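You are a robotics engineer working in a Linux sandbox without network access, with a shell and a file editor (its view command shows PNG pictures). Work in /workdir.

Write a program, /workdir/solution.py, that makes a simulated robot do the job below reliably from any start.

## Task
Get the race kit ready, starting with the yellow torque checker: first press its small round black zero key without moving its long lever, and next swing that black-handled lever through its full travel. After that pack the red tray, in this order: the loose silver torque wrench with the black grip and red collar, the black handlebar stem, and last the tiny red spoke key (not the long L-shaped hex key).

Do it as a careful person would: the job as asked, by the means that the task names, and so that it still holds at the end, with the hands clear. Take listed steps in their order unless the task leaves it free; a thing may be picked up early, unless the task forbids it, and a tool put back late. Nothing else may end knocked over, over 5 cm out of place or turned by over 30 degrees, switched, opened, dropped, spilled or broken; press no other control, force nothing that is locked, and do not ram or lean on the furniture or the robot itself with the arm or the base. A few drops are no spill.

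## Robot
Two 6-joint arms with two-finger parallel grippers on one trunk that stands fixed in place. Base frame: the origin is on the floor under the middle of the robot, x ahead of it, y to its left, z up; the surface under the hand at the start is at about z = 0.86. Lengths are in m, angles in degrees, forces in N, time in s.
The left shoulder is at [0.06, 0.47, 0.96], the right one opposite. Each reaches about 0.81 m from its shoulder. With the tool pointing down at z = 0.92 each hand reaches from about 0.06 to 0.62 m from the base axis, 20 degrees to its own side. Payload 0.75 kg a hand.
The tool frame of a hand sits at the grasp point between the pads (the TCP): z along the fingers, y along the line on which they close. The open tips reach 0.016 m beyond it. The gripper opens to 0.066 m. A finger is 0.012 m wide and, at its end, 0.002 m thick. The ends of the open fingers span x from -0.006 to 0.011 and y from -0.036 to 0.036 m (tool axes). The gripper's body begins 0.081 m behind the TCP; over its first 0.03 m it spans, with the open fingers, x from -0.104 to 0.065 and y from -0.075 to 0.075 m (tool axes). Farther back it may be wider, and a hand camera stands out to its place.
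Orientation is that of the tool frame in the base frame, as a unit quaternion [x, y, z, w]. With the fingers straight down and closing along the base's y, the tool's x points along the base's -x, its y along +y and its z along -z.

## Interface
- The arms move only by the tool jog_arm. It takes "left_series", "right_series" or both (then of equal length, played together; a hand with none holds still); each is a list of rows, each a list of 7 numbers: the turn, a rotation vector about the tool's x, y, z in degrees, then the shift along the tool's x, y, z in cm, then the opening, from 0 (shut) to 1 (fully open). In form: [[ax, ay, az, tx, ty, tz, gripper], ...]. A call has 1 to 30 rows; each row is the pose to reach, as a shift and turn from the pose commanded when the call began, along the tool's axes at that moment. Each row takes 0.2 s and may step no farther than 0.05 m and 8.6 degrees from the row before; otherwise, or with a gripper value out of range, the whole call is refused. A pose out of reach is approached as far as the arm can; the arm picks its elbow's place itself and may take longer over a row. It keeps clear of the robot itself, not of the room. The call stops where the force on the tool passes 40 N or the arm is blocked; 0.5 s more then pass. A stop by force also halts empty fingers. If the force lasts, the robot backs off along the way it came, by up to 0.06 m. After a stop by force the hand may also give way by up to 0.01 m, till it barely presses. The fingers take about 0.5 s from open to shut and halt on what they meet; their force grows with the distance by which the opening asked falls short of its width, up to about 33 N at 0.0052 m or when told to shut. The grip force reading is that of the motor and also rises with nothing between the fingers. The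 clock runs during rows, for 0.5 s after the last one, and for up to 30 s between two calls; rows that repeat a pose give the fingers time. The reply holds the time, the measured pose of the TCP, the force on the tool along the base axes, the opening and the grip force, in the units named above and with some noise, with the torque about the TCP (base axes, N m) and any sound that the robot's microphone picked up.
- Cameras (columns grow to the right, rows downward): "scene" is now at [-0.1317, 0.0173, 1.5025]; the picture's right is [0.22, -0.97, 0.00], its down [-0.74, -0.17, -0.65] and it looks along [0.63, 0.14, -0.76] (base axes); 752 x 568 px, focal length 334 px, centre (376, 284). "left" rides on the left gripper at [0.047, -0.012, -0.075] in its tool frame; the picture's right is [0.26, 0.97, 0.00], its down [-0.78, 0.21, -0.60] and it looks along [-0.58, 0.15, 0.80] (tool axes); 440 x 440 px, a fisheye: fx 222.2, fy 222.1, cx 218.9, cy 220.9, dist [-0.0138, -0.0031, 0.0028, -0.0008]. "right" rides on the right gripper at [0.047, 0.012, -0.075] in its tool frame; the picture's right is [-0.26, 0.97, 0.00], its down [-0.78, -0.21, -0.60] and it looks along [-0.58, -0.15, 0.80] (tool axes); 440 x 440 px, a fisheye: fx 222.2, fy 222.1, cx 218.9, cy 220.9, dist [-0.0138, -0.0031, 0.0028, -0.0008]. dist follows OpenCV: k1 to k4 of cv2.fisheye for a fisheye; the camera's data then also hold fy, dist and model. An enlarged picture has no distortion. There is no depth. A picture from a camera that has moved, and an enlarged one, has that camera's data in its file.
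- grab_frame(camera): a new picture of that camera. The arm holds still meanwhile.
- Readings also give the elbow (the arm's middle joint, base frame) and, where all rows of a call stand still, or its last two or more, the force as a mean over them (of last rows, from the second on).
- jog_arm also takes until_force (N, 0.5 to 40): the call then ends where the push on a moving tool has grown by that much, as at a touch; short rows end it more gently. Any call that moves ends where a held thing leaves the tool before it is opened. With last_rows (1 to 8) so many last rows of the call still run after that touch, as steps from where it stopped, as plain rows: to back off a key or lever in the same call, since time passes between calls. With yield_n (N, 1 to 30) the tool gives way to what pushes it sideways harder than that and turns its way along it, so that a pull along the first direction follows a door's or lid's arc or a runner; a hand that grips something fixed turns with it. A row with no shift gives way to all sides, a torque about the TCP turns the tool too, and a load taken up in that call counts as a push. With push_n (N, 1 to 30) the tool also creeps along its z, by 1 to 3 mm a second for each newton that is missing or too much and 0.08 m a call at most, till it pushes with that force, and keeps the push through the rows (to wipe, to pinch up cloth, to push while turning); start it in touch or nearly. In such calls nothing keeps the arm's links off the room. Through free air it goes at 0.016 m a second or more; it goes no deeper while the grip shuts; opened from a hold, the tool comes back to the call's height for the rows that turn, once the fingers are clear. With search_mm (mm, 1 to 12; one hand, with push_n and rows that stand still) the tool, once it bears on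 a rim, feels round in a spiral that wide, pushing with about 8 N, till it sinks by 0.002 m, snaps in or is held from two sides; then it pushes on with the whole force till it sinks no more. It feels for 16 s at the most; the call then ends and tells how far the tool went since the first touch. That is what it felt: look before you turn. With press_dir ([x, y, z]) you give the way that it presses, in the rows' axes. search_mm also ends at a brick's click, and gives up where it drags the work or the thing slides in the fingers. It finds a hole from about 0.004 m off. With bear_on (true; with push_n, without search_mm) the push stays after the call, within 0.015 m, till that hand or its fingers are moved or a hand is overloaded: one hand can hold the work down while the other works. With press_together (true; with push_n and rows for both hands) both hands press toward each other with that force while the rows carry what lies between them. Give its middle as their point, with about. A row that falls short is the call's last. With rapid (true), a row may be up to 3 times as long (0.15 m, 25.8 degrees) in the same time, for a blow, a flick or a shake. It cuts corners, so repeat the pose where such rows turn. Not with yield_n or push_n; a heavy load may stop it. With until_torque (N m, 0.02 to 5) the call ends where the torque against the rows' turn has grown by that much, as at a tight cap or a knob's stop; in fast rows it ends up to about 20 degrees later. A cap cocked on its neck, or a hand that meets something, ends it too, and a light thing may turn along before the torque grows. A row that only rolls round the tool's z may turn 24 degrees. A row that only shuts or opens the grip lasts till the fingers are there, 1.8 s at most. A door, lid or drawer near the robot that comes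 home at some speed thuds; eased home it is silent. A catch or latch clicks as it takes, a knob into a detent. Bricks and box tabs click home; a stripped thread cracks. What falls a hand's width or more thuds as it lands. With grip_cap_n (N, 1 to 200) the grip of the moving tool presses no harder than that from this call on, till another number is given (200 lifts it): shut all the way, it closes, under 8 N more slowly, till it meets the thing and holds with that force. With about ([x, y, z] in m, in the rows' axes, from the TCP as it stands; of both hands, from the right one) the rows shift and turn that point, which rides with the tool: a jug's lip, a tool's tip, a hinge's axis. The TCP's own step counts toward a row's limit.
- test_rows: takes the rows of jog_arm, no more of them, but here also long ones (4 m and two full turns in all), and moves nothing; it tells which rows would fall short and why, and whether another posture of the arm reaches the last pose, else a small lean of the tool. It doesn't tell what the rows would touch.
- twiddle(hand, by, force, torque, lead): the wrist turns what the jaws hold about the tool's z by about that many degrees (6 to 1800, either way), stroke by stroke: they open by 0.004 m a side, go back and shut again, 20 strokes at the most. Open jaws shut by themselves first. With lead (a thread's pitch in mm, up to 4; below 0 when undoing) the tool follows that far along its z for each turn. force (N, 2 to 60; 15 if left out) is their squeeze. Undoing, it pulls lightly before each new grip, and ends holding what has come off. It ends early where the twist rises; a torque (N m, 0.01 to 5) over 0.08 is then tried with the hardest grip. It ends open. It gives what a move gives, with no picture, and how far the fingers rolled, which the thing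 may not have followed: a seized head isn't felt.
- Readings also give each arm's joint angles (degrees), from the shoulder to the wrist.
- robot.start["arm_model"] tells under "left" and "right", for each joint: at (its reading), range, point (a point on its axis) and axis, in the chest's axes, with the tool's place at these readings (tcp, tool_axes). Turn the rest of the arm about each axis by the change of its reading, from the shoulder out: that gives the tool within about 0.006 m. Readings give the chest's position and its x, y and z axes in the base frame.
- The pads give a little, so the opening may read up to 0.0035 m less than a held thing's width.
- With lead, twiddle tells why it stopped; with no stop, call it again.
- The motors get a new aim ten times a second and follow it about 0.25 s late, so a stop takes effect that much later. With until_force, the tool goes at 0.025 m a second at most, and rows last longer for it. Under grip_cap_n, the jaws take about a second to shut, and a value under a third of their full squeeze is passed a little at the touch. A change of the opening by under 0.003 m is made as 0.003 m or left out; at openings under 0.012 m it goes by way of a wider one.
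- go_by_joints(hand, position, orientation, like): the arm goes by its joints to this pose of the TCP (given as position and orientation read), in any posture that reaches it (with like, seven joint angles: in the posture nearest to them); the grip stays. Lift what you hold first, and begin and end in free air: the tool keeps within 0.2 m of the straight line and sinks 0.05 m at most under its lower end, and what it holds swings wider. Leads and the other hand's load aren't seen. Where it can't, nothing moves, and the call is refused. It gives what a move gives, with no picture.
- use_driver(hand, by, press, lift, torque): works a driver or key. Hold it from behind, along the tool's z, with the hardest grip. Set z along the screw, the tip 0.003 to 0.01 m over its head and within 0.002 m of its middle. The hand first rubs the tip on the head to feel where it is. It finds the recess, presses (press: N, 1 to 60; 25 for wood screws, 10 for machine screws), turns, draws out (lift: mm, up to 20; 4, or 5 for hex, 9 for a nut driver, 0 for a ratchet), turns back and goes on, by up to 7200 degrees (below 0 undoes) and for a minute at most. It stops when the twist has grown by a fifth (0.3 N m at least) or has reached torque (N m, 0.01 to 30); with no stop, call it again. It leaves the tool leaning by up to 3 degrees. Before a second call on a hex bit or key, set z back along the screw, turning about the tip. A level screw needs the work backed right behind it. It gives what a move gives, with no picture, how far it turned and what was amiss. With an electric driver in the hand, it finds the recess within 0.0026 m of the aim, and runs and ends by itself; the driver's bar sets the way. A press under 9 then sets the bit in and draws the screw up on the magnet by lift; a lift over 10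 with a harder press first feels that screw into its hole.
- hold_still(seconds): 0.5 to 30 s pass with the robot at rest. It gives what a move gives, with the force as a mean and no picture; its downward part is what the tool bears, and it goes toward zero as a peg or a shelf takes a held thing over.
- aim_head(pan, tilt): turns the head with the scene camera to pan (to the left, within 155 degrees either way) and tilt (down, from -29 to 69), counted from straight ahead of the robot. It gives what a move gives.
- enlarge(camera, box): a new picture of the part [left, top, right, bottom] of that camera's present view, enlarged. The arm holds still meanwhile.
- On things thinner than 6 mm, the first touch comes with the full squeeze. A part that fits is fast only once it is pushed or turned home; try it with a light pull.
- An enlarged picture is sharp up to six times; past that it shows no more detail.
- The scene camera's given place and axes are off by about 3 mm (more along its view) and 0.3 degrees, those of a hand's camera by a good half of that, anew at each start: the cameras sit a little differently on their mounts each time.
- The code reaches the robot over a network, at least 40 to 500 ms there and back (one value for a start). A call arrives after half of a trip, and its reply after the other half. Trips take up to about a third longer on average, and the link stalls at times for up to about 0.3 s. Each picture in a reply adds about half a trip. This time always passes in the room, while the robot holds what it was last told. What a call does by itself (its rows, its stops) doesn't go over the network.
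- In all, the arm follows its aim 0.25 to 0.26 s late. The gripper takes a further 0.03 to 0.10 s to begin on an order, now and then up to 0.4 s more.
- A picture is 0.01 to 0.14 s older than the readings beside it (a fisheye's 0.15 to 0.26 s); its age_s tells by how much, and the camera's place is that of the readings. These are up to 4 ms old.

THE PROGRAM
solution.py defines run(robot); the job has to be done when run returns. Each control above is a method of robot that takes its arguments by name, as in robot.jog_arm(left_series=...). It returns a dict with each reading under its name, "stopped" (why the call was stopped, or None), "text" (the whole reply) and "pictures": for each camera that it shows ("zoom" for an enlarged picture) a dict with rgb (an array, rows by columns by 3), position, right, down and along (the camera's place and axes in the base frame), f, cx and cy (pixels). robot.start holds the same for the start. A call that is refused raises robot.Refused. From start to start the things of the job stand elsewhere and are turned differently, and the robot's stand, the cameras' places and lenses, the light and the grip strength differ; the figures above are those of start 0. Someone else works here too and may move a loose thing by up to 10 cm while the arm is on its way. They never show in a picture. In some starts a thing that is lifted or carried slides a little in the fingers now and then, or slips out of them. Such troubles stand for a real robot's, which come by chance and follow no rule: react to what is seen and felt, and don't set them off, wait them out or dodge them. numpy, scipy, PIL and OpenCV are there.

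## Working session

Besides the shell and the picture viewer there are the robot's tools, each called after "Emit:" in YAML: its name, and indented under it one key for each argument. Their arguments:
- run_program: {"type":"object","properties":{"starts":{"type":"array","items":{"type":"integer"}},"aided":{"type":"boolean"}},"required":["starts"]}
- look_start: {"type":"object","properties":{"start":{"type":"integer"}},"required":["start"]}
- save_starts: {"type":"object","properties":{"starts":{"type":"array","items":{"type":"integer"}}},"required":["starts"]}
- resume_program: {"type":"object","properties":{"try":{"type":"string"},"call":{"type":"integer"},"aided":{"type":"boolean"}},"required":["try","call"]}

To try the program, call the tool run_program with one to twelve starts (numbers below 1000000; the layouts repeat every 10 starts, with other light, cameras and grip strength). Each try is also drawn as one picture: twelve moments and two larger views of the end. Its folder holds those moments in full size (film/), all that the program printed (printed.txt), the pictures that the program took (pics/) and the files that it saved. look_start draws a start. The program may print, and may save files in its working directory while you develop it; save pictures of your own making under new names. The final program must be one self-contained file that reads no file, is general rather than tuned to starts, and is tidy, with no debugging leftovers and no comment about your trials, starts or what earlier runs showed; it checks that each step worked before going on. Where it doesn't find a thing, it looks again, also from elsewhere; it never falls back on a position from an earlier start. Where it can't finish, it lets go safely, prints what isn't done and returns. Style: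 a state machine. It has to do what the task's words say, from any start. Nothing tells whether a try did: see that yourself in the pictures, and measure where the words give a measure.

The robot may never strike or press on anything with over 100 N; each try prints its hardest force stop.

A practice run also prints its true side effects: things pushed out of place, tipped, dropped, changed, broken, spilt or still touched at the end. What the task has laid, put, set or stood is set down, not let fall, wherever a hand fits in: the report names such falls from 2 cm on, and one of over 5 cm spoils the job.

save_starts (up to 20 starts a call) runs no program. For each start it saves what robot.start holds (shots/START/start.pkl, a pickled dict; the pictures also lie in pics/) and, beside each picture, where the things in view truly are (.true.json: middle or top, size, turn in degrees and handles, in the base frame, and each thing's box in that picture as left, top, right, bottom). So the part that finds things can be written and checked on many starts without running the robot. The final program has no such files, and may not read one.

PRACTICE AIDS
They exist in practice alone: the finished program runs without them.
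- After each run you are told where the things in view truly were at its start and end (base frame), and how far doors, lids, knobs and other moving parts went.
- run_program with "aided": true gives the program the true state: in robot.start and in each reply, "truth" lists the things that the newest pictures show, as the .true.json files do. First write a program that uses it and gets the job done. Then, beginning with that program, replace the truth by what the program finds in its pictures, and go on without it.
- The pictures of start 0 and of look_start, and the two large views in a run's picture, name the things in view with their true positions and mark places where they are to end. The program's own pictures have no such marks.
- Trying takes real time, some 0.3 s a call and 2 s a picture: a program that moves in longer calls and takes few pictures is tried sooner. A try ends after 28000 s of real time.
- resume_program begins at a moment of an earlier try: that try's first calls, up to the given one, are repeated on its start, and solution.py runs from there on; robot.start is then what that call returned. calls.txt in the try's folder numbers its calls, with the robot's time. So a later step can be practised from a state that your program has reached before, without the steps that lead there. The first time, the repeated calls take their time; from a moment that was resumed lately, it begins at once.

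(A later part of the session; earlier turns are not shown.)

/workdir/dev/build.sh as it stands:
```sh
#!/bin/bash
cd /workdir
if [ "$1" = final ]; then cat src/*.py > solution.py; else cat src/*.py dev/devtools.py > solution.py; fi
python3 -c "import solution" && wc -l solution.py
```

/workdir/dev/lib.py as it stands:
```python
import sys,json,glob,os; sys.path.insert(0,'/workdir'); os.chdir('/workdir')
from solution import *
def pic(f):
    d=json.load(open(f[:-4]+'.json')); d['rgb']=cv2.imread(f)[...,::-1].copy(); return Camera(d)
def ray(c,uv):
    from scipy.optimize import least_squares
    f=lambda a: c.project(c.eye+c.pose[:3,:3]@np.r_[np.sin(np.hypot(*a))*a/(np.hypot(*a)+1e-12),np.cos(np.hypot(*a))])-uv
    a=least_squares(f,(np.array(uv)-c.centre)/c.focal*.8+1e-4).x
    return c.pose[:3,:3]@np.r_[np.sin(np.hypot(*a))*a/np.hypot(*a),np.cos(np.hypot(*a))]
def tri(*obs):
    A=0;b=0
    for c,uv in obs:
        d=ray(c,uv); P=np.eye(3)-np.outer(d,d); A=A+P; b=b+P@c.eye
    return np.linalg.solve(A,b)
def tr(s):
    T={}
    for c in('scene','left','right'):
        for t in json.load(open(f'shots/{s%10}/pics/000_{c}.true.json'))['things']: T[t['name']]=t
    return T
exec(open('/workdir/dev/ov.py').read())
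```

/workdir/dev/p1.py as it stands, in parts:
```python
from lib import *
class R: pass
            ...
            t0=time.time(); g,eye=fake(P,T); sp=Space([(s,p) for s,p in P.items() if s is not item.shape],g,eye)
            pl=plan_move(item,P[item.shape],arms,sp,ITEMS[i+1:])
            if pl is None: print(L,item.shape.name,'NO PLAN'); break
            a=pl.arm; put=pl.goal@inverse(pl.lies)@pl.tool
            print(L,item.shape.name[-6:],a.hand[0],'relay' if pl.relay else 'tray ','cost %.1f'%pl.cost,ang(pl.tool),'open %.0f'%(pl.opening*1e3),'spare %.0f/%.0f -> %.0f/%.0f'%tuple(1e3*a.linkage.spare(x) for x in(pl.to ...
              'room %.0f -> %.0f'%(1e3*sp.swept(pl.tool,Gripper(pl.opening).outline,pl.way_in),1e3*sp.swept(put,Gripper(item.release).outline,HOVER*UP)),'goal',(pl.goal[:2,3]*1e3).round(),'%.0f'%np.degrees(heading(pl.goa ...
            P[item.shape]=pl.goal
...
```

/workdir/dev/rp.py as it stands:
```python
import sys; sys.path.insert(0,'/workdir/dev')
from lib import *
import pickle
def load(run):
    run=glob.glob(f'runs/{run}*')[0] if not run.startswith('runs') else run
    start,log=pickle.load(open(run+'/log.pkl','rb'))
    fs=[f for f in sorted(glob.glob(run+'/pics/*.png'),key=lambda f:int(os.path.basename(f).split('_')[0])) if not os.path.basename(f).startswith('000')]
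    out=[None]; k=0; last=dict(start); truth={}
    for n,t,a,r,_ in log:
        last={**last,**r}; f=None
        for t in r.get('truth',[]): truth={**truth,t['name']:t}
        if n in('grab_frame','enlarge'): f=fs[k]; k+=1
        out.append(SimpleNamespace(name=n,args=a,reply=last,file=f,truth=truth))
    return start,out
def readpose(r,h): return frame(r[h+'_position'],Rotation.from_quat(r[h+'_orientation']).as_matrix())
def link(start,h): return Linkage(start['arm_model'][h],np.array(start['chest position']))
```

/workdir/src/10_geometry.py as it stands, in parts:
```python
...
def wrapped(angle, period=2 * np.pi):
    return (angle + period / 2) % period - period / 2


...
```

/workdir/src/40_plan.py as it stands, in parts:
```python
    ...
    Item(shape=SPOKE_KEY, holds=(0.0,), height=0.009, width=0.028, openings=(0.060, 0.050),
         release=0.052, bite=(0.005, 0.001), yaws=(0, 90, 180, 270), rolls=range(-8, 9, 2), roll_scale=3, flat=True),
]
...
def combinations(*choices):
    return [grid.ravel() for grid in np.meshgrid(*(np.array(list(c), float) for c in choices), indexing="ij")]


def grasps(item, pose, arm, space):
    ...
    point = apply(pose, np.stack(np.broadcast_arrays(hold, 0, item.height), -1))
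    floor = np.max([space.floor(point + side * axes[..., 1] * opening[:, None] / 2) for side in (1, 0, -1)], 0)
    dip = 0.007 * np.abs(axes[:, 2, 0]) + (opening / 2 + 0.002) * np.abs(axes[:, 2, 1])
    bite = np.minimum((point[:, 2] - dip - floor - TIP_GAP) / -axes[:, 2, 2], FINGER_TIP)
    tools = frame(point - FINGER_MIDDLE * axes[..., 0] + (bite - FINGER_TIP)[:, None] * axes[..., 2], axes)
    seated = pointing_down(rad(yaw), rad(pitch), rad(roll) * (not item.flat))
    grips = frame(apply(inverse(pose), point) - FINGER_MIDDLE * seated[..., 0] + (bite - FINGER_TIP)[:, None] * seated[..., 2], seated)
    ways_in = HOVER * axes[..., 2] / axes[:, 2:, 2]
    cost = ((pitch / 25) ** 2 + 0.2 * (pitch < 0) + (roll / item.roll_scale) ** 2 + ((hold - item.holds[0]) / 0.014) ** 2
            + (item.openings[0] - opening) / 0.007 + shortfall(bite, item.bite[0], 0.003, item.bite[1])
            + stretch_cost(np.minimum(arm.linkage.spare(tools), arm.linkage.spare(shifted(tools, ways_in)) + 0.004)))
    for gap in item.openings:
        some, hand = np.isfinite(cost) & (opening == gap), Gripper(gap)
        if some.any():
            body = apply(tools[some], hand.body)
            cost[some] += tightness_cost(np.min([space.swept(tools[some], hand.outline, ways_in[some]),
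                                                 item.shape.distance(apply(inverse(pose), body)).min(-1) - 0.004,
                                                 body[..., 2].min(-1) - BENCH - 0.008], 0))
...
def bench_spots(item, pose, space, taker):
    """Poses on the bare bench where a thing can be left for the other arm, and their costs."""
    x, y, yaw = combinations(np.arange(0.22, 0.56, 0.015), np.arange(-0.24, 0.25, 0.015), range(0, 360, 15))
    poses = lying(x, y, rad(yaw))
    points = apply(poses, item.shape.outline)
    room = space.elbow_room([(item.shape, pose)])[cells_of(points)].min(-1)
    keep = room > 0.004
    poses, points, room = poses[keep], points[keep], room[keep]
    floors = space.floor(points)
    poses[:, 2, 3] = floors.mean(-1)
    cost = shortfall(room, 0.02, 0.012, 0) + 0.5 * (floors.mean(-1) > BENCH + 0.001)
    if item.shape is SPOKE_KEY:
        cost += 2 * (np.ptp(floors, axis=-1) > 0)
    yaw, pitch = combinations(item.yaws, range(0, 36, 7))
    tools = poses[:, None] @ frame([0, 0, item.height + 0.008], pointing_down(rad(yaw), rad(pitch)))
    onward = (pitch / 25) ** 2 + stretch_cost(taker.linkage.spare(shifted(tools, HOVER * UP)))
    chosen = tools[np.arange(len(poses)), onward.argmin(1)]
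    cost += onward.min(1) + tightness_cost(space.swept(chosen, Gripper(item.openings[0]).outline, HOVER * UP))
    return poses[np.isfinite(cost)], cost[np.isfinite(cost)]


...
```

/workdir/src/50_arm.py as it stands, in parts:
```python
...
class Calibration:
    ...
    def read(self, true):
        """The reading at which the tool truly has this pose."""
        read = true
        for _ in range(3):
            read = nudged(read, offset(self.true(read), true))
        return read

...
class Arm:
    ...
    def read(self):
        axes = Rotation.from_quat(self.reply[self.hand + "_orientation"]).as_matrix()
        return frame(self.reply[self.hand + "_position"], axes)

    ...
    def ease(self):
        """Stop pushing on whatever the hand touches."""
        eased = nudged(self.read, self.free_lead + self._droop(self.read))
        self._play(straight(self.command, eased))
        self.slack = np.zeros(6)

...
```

```bash
cd /workdir; sed -i 's/^from lib import \*/from lib import *\nimport pickle,time/; s/arms,sp,ITEMS\[i+1:\])/arms,sp,[])/; s/pl.goal@inverse(pl.lies)@pl.tool/pl.goal@pl.grip/; s/(spot(inverse(pl.lies),pl.tool\[:3,3\])\*1e3)/(pl.grip[:3,3]*1e3)/' dev/p1.py; cd dev; (python3 p1.py 0 1 2 3 4 > /tmp/o1 2>&1 &  python3 p1.py 5 6 7 8 9 > /tmp/o2 2>&1; wait); cat /tmp/o1 /tmp/o2 | sed 's/  */ /g; s/\.\]/]/g; s/\. / /g'
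```

```text
0 wrench r relay cost 5.7 tilt0 roll0 open 46 spare 168/142 -> 123/99 room 45 -> 45 goal [280 -60] 90 out [0 0] tcp [ 2 0 20] 1.3s
0 wrench l tray cost 2.1 tilt12 roll0 open 46 spare 57/36 -> 182/155 room 45 -> 18 goal [360 248] 3 out [0 0] tcp [ 0 -0 22] 1.1s
0 stem l tray cost 8.4 tilt30 roll12 open 43 spare 27/32 -> 215/188 room 7 -> 23 goal [408 184] 180 out [-8 40] tcp [ 9 0 24] 1.2s
0 ke key l tray cost 12.1 tilt20 roll0 open 50 spare 36/17 -> 184/158 room 3 -> 16 goal [264 152] 105 out [0 0] tcp [-0 -4 25] 1.1s
1 wrench l tray cost 4.4 tilt36 roll0 open 46 spare 41/25 -> 119/100 room 41 -> 16 goal [360 248] -3 out [0 0] tcp [ 4 -0 22] 1.0s
1 stem l tray cost 10.1 tilt24 roll24 open 49 spare 18/21 -> 135/108 room 10 -> 27 goal [408 184] -15 out [-6 33] tcp [15 0 30] 1.0s
1 ke key r relay cost 3.6 tilt0 roll0 open 60 spare 144/119 -> 87/64 room 32 -> 45 goal [280 -15] -135 out [0 0] tcp [ 0 2 20] 1.2s
1 ke key l tray cost 0.0 tilt4 roll0 open 60 spare 71/49 -> 222/191 room 45 -> 24 goal [280 168] -105 out [0 0] tcp [ 0 1 20] 1.1s
2 wrench r relay cost 6.0 tilt0 roll0 open 46 spare 191/164 -> 101/78 room 45 -> 45 goal [325 -60] -90 out [0 0] tcp [-2 0 20] 1.0s
2 wrench l tray cost 2.4 tilt16 roll0 open 46 spare 51/30 -> 221/191 room 45 -> 17 goal [410 248] -3 out [0 0] tcp [-1 0 23] 0.9s
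2 stem l tray cost 22.9 tilt30 roll28 open 43 spare 9/26 -> 124/99 room 3 -> 26 goal [458 184] -15 out [-18 40] tcp [14 0 30] 0.8s
2 ke key r relay cost 3.9 tilt12 roll0 open 60 spare 87/65 -> 82/60 room 13 -> 45 goal [325 0] 15 out [0 0] tcp [-0 -1 21] 1.0s
2 ke key l tray cost 0.1 tilt4 roll0 open 60 spare 65/43 -> 172/145 room 41 -> 21 goal [346 168] -45 out [0 0] tcp [-0 -1 20] 1.0s
3 wrench l tray cost 4.7 tilt36 roll0 open 46 spare 37/21 -> 119/100 room 45 -> 16 goal [360 248] -3 out [0 0] tcp [ 4 -0 22] 1.1s
3 stem l tray cost 10.1 tilt24 roll24 open 49 spare 18/21 -> 135/109 room 10 -> 27 goal [408 184] -15 out [-6 33] tcp [15 0 30] 1.0s
3 ke key r relay cost 8.9 tilt6 roll-4 open 50 spare 88/65 -> 83/61 room 6 -> 45 goal [280 0] -90 out [0 0] tcp [-1 0 22] 1.0s
3 ke key l tray cost 0.0 tilt0 roll0 open 60 spare 75/53 -> 203/174 room 45 -> 24 goal [296 168] -165 out [0 0] tcp [-2 0 20] 1.1s
4 wrench r relay cost 5.7 tilt0 roll0 open 46 spare 252/220 -> 124/100 room 45 -> 45 goal [280 -60] 90 out [0 0] tcp [ 2 0 20] 1.0s
4 wrench l tray cost 2.1 tilt12 roll0 open 46 spare 57/36 -> 182/155 room 45 -> 18 goal [360 248] 3 out [0 0] tcp [ 0 -0 22] 1.0s
4 stem l tray cost 10.1 tilt24 roll24 open 49 spare 18/22 -> 135/109 room 10 -> 30 goal [408 184] 0 out [-6 33] tcp [15 0 30] 1.0s
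4 ke key r relay cost 4.6 tilt4 roll0 open 60 spare 98/75 -> 85/63 room 10 -> 45 goal [280 0] 60 out [0 0] tcp [ 1 0 20] 1.1s
4 ke key l tray cost 0.0 tilt0 roll0 open 60 spare 74/52 -> 214/184 room 34 -> 28 goal [280 168] 90 out [0 0] tcp [ 0 2 20] 0.9s
5 wrench r relay cost 6.0 tilt0 roll0 open 46 spare 222/193 -> 149/123 room 45 -> 45 goal [280 -90] -90 out [0 0] tcp [-2 0 20] 1.3s
5 wrench l tray cost 2.1 tilt16 roll0 open 46 spare 44/24 -> 209/181 room 45 -> 17 goal [376 209] -92 out [0 0] tcp [-1 0 23] 1.1s
5 stem l tray cost 5.4 tilt23 roll20 open 49 spare 43/23 -> 267/232 room 10 -> 22 goal [311 256] -104 out [0 0] tcp [ 0 0 29] 1.4s
5 ke key r tray cost 3.4 tilt36 roll0 open 60 spare 237/213 -> 57/41 room 16 -> 16 goal [297 143] -179 out [0 0] tcp [ 0 10 19] 1.4s
6 wrench r relay cost 5.7 tilt0 roll0 open 46 spare 162/136 -> 123/99 room 44 -> 45 goal [280 -60] 90 out [0 0] tcp [ 2 0 20] 1.0s
6 wrench l tray cost 2.1 tilt12 roll0 open 46 spare 57/36 -> 244/213 room 45 -> 20 goal [360 248] 180 out [0 0] tcp [ 0 -0 22] 1.1s
6 stem l tray cost 10.1 tilt24 roll24 open 49 spare 18/21 -> 135/109 room 10 -> 22 goal [408 184] 0 out [-6 33] tcp [15 0 30] 1.0s
6 ke key l tray cost 13.6 tilt16 roll0 open 60 spare 73/52 -> 179/152 room 2 -> 22 goal [280 168] 90 out [0 0] tcp [-0 -2 24] 1.1s
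7 wrench r relay cost 5.7 tilt0 roll0 open 46 spare 195/167 -> 127/103 room 17 -> 45 goal [280 -60] 90 out [0 0] tcp [-2 0 20] 1.0s
7 wrench l tray cost 2.1 tilt12 roll0 open 46 spare 57/36 -> 244/213 room 45 -> 20 goal [360 248] 180 out [0 0] tcp [ 0 -0 22] 1.1s
7 stem l tray cost 10.1 tilt24 roll24 open 49 spare 18/21 -> 135/109 room 10 -> 22 goal [408 184] 0 out [-6 33] tcp [15 0 30] 1.0s
7 ke key r relay cost 3.6 tilt0 roll0 open 60 spare 143/119 -> 87/64 room 34 -> 45 goal [280 -15] -90 out [0 0] tcp [-0 -2 20] 1.2s
7 ke key l tray cost 0.0 tilt4 roll0 open 60 spare 71/49 -> 229/198 room 45 -> 18 goal [280 184] 15 out [0 0] tcp [ 1 0 20] 1.0s
8 wrench r tray cost 6.2 tilt36 roll0 open 46 spare 161/141 -> 41/25 room 45 -> 14 goal [334 144] -88 out [0 0] tcp [14 0 22] 0.9s
8 stem l tray cost 3.1 tilt36 roll4 open 58 spare 40/24 -> 78/60 room 12 -> 19 goal [428 196] -103 out [0 0] tcp [ 4 -0 24] 0.8s
8 ke key r tray cost 5.3 tilt40 roll0 open 60 spare 191/171 -> 49/33 room 9 -> 13 goal [416 83] 2 out [0 0] tcp [-0 -8 21] 0.8s
9 wrench r relay cost 5.2 tilt0 roll0 open 46 spare 197/169 -> 101/78 room 45 -> 45 goal [280 -30] 90 out [0 0] tcp [-2 0 20] 1.1s
9 wrench l tray cost 1.7 tilt8 roll0 open 46 spare 70/49 -> 226/195 room 45 -> 22 goal [344 289] 1 out [0 0] tcp [-1 0 22] 1.0s
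9 stem l tray cost 4.1 tilt16 roll-4 open 49 spare 45/25 -> 221/192 room 9 -> 22 goal [396 228] -176 out [0 0] tcp [11 -0 23] 1.0s
9 ke key r relay cost 5.8 tilt4 roll-2 open 60 spare 94/71 -> 84/62 room 7 -> 45 goal [280 0] -135 out [0 0] tcp [-1 0 21] 1.2s
9 ke key l tray cost 0.0 tilt0 roll0 open 60 spare 75/53 -> 256/223 room 45 -> 17 goal [268 219] 49 out [0 0] tcp [-0 -2 20] 1.1s
```

```bash
cd /workdir; python3 - <<'E'
p='/workdir/src/40_plan.py'; s=open(p).read()
s=s.replace("yaws=(0, 90, 180, 270), rolls=range(-8, 9, 2)","yaws=[side + skew for side in range(0, 360, 90) for skew in (0, 10, -10, 20, -20)],\n         rolls=range(-8, 9, 2)")
s=s.replace("+ ((hold - item.holds[0]) / 0.014) ** 2\n","+ ((hold - item.holds[0]) / 0.014) ** 2\n            + (wrapped(yaw, 90) / 12) ** 2")
s=s.replace("(wrapped(yaw, 90) / 12) ** 2            + (item","(wrapped(yaw, 90) / 12) ** 2 + (item")
s=s.replace("combinations(item.yaws, range(0, 36, 7))","combinations([yaw for yaw in item.yaws if yaw % 90 == 0], range(0, 36, 7))")
open(p,'w').write(s)
E
dev/build.sh; cd dev; python3 p1.py 0 6 | grep key
```

```text
1671 solution.py
0 ke key l tray  cost 6.9 tilt28 roll0 open 50 spare 48/30 -> 161/138 room 8 -> 17 goal [280. 168.] 75 out [0. 0.] tcp [ 2. -4. 22.] 1.2s
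6 ke key l tray  cost 5.0 tilt16 roll2 open 60 spare 58/37 -> 220/190 room 8 -> 18 goal [264. 168.] 105 out [0. 0.] tcp [ 1. -2. 22.] 1.3s
```

Emit:
run_program:
  starts: [20,21,22,25]
  aided: true

```text
start 20: the program ran to its end; ended at 475 s after 279 calls; force stops 0; side effects: none; picture: runs/009_start20/film.png
truly, at the start (base frame, m): torque checker zero key middle [0.48, -0.078, 0.925], slid to -0.0 (shut 0.0, open 0.004); torque checker lever middle [0.535, -0.168, 0.945], turned to 0.0 degrees (shut 0.0, open 30.0); torque wrench middle [0.384, -0.199, 0.875], turned 151.0 degrees; race tray top [0.36, 0.2, 0.864], turned 0.0 degrees; stem middle [0.561, 0.118, 0.88], turned 102.0 degrees; spoke key middle [0.394, -0.062, 0.867], turned -134.0 degrees; red race tray middle [0.36, 0.2, 0.885], turned 0.0 degrees; microfibre cloth middle [0.308, -0.043, 0.861], its own corners [[0.235, 0.036, 0.861], [0.231, -0.111, 0.863], [0.378, -0.119, 0.861], [0.382, 0.028, 0.863]], 100% lying open
truly, at the end (base frame, m): torque checker zero key middle [0.48, -0.078, 0.925], slid to -0.0 (shut 0.0, open 0.004); torque checker lever middle [0.535, -0.168, 0.945], turned to 0.1 degrees (shut 0.0, open 30.0); torque wrench middle [0.362, 0.248, 0.88], turned 177.0 degrees; race tray top [0.361, 0.2, 0.864], turned 0.0 degrees; stem middle [0.409, 0.182, 0.885], turned 180.0 degrees; spoke key middle [0.266, 0.152, 0.871], turned 116.0 degrees; red race tray middle [0.361, 0.2, 0.885], turned 0.0 degrees; clamped wheel middle [0.5, -0.76, 1.27], turned to 0.0 degrees (shut 0.0, open 360.0); brake pad middle [0.55, 0.46, 0.862], turned -90.0 degrees; hex key middle [0.571, 0.315, 0.869], turned -80.0 degrees
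truly, parts that move: torque checker zero key slides from 0 (shut) to 4 (open) mm: -0 at the start, -0 to 4 on the way, -0 at the end; torque checker lever turns from 0 (shut) to 30 (open) degrees: 0 at the start, 0 to 29.6 on the way, 0.1 at the end; clamped wheel turns from 0 (shut) to 360 (open) degrees: 0 at the start, 0 to 0 on the way, 0 at the end; chains drawer slides from 0 (shut) to 470 (open) mm: 0 at the start, 0 to 0 on the way, 0 at the end; cassettes drawer slides from 0 (shut) to 470 (open) mm: 0 at the start, 0 to 0 on the way, 0 at the end; thickness gauge plunger slides from 0 (shut) to 45 (open) mm: -0 at the start, -0 to -0 on the way, -0 at the end
grasp: the stem is not where it was
The race kit is ready.

start 21: the program ran to its end; ended at 717 s after 513 calls; force stops 47, the hardest at 40 N; side effects: torque wrench was let fall 4 cm into its place; picture: runs/009_start21/film.png
truly, at the start (base frame, m): torque checker zero key middle [0.48, -0.078, 0.925], slid to -0.0 (shut 0.0, open 0.004); torque checker lever middle [0.535, -0.168, 0.945], turned to 0.0 degrees (shut 0.0, open 30.0); torque wrench middle [0.327, -0.153, 0.876], turned 102.0 degrees; race tray top [0.36, 0.2, 0.864], turned 0.0 degrees; stem middle [0.535, 0.059, 0.88], turned 0.0 degrees; spoke key middle [0.405, -0.187, 0.866], turned 45.0 degrees; microfibre cloth middle [0.308, -0.043, 0.861], its own corners [[0.235, 0.036, 0.861], [0.231, -0.111, 0.863], [0.378, -0.119, 0.861], [0.382, 0.028, 0.863]], 100% lying open; brake pad middle [0.55, 0.46, 0.862], turned -90.0 degrees; red race tray middle [0.36, 0.2, 0.885], turned 0.0 degrees; hex key middle [0.571, 0.315, 0.869], turned -80.0 degrees; brake pad middle [0.6, 0.51, 0.862],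 turned -60.0 degrees
truly, at the end (base frame, m): torque checker zero key middle [0.48, -0.078, 0.925], slid to -0.0 (shut 0.0, open 0.004); torque checker lever middle [0.535, -0.168, 0.945], turned to 0.1 degrees (shut 0.0, open 30.0); torque wrench middle [0.332, -0.138, 0.876], turned 98.0 degrees; race tray top [0.36, 0.2, 0.864], turned 0.0 degrees; stem middle [0.535, 0.059, 0.88], turned 0.0 degrees; spoke key middle [0.405, -0.187, 0.866], turned 45.0 degrees; red race tray middle [0.36, 0.2, 0.885], turned 0.0 degrees; clamped wheel middle [0.5, -0.76, 1.27], turned to 0.0 degrees (shut 0.0, open 360.0); brake pad middle [0.55, 0.46, 0.862], turned -90.0 degrees; hex key middle [0.571, 0.315, 0.869], turned -80.0 degrees; brake pad middle [0.6, 0.51, 0.862], turned -60.0 degrees
truly, parts that move: torque checker zero key slides from 0 (shut) to 4 (open) mm: -0 at the start, -0 to 4 on the way, -0 at the end; torque checker lever turns from 0 (shut) to 30 (open) degrees: 0 at the start, 0 to 29.5 on the way, 0.1 at the end; clamped wheel turns from 0 (shut) to 360 (open) degrees: 0 at the start, 0 to 0 on the way, 0 at the end; chains drawer slides from 0 (shut) to 470 (open) mm: 0 at the start, 0 to 0 on the way, 0 at the end; cassettes drawer slides from 0 (shut) to 470 (open) mm: 0 at the start, 0 to 0 on the way, 0 at the end
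carry: the left arm does not get through
carry: the left arm does not get through
carry: the left arm does not get through
carry: the left arm does not get through
carry: the left arm does not get through
carry: the left arm does not get through
carry: the left arm does not get through
carry: the left arm does not get through
carry: the left arm does not get through
carry: the left arm does not get through
grasp: the fingers do not get round the torque wrench
Not done: pack the torque wrench; pack the stem; pack the spoke key

start 22: the program ran to its end; ended at 574 s after 389 calls; force stops 0; side effects: none; picture: runs/009_start22/film.png
truly, at the start (base frame, m): torque checker zero key middle [0.53, -0.078, 0.925], slid to -0.0 (shut 0.0, open 0.004); torque checker lever middle [0.585, -0.168, 0.945], turned to 0.0 degrees (shut 0.0, open 30.0); torque wrench middle [0.332, -0.183, 0.876], turned -83.0 degrees; race tray top [0.41, 0.2, 0.864], turned 0.0 degrees; stem middle [0.585, 0.059, 0.88], turned 0.0 degrees; spoke key middle [0.518, -0.169, 0.866], turned -57.0 degrees; microfibre cloth middle [0.358, -0.043, 0.861], its own corners [[0.285, 0.036, 0.861], [0.281, -0.111, 0.863], [0.428, -0.119, 0.861], [0.432, 0.028, 0.863]], 100% lying open; red race tray middle [0.41, 0.2, 0.885], turned 0.0 degrees; brake pad middle [0.6, 0.46, 0.862], turned -90.0 degrees; hex key middle [0.621, 0.315, 0.869], turned -80.0 degrees
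truly, at the end (base frame, m): torque checker zero key middle [0.53, -0.078, 0.925], slid to -0.0 (shut 0.0, open 0.004); torque checker lever middle [0.585, -0.168, 0.945], turned to 0.1 degrees (shut 0.0, open 30.0); torque wrench middle [0.41, 0.248, 0.88], turned -3.0 degrees; race tray top [0.41, 0.2, 0.864], turned 0.0 degrees; stem middle [0.587, 0.059, 0.88], turned 0.0 degrees; spoke key middle [0.518, -0.169, 0.866], turned -57.0 degrees; red race tray middle [0.41, 0.2, 0.885], turned 0.0 degrees
truly, parts that move: torque checker zero key slides from 0 (shut) to 4 (open) mm: -0 at the start, -0 to 4 on the way, -0 at the end; torque checker lever turns from 0 (shut) to 30 (open) degrees: 0 at the start, 0 to 30 on the way, 0.1 at the end; clamped wheel turns from 0 (shut) to 360 (open) degrees: 0 at the start, 0 to 0 on the way, 0 at the end; chains drawer slides from 0 (shut) to 470 (open) mm: 0 at the start, 0 to 0 on the way, 0 at the end; cassettes drawer slides from 0 (shut) to 470 (open) mm: 0 at the start, 0 to 0 on the way, 0 at the end; thickness gauge plunger slides from 0 (shut) to 45 (open) mm: -0 at the start, -0 to -0 on the way, -0 at the end; chainrings drawer slides from 0 (shut) to 470 (open) mm: 0 at the start, 0 to 0 on the way, 0 at the end
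grasp: the torque wrench is not in the fingers
grasp: the stem is not where it was
grasp: the fingers do not get round the stem
grasp: the stem is not where it was
grasp: the fingers do not get round the stem
grasp: the stem is not where it was
grasp: the fingers do not get round the stem
grasp: the stem is not where it was
grasp: the stem is not in the fingers
grasp: the stem is not where it was
grasp: the stem is not where it was
grasp: the fingers do not get round the stem
Not done: pack the stem; pack the spoke key

start 25: the program ran to its end; ended at 412 s after 252 calls; force stops 0; side effects: none; picture: runs/009_start25/film.png
truly, at the start (base frame, m): torque checker zero key middle [0.48, -0.078, 0.925], slid to -0.0 (shut 0.0, open 0.004); torque checker lever middle [0.535, -0.168, 0.945], turned to 0.0 degrees (shut 0.0, open 30.0); torque wrench middle [0.368, -0.279, 0.875], turned -160.0 degrees; race tray top [0.328, 0.208, 0.864], turned 91.0 degrees; stem middle [0.535, 0.059, 0.88], turned 0.0 degrees; spoke key middle [0.373, -0.127, 0.867], turned 168.0 degrees; microfibre cloth middle [0.308, -0.043, 0.861], its own corners [[0.235, 0.036, 0.861], [0.231, -0.111, 0.863], [0.378, -0.119, 0.861], [0.382, 0.028, 0.863]], 100% lying open; brake pad middle [0.55, 0.46, 0.862], turned -90.0 degrees; red race tray middle [0.328, 0.208, 0.885], turned 91.0 degrees; hex key middle [0.571, 0.315, 0.869], turned -80.0 degrees; brake pad middle [0.6, 0.51, 0.862], turned -60.0 degrees
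truly, at the end (base frame, m): torque checker zero key middle [0.48, -0.078, 0.925], slid to -0.0 (shut 0.0, open 0.004); torque checker lever middle [0.535, -0.168, 0.945], turned to 0.1 degrees (shut 0.0, open 30.0); torque wrench middle [0.375, 0.209, 0.88], turned -92.0 degrees; race tray top [0.329, 0.207, 0.864], turned 92.0 degrees; stem middle [0.311, 0.255, 0.885], turned -104.0 degrees; spoke key middle [0.301, 0.142, 0.871], turned 176.0 degrees; red race tray middle [0.329, 0.207, 0.885], turned 92.0 degrees; clamped wheel middle [0.5, -0.76, 1.27], turned to 0.0 degrees (shut 0.0, open 360.0); brake pad middle [0.55, 0.46, 0.862], turned -90.0 degrees; hex key middle [0.571, 0.315, 0.869], turned -80.0 degrees
truly, parts that move: torque checker zero key slides from 0 (shut) to 4 (open) mm: -0 at the start, -0 to 4 on the way, -0 at the end; torque checker lever turns from 0 (shut) to 30 (open) degrees: 0 at the start, 0 to 29.5 on the way, 0.1 at the end; clamped wheel turns from 0 (shut) to 360 (open) degrees: 0 at the start, 0 to 0 on the way, 0 at the end; chains drawer slides from 0 (shut) to 470 (open) mm: 0 at the start, 0 to 0 on the way, 0 at the end; scale tare key slides from 0 (shut) to 4 (open) mm: -0 at the start, -0 to -0 on the way, -0 at the end; cassettes drawer slides from 0 (shut) to 470 (open) mm: 0 at the start, 0 to 0 on the way, 0 at the end; thickness gauge plunger slides from 0 (shut) to 45 (open) mm: -0 at the start, -0 to -0 on the way, -0 at the end
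The race kit is ready.
```

```bash
cd /workdir && wc -l src/*.py dev/*.py && ls runs | tail -20
```

```text
   179 src/10_geometry.py
   195 src/20_camera.py
   343 src/30_things.py
   276 src/40_plan.py
   177 src/50_arm.py
   406 src/60_job.py
    32 dev/base.py
    34 dev/cam.py
    95 dev/devtools.py
    39 dev/e1.py
     5 dev/e2.py
    21 dev/e3.py
    27 dev/jl.py
    20 dev/lib.py
     9 dev/mont.py
    10 dev/ov.py
    34 dev/p1.py
    19 dev/p2.py
   126 dev/reg.py
    16 dev/rp.py
    10 dev/t1.py
     5 dev/t2.py
    18 dev/t3.py
    26 dev/t4.py
    16 dev/t5.py
    21 dev/t6.py
    21 dev/t7.py
    18 dev/t8.py
     9 dev/t9.py
    13 dev/truths.py
  2220 total
002_start4
003_start1
003_start4
003_start8
004_start4
005_start2
005_start4
006_start17
006_start23
006_start4
007_start2
007_start4
008_start4
009_start20
009_start21
009_start22
009_start25
```

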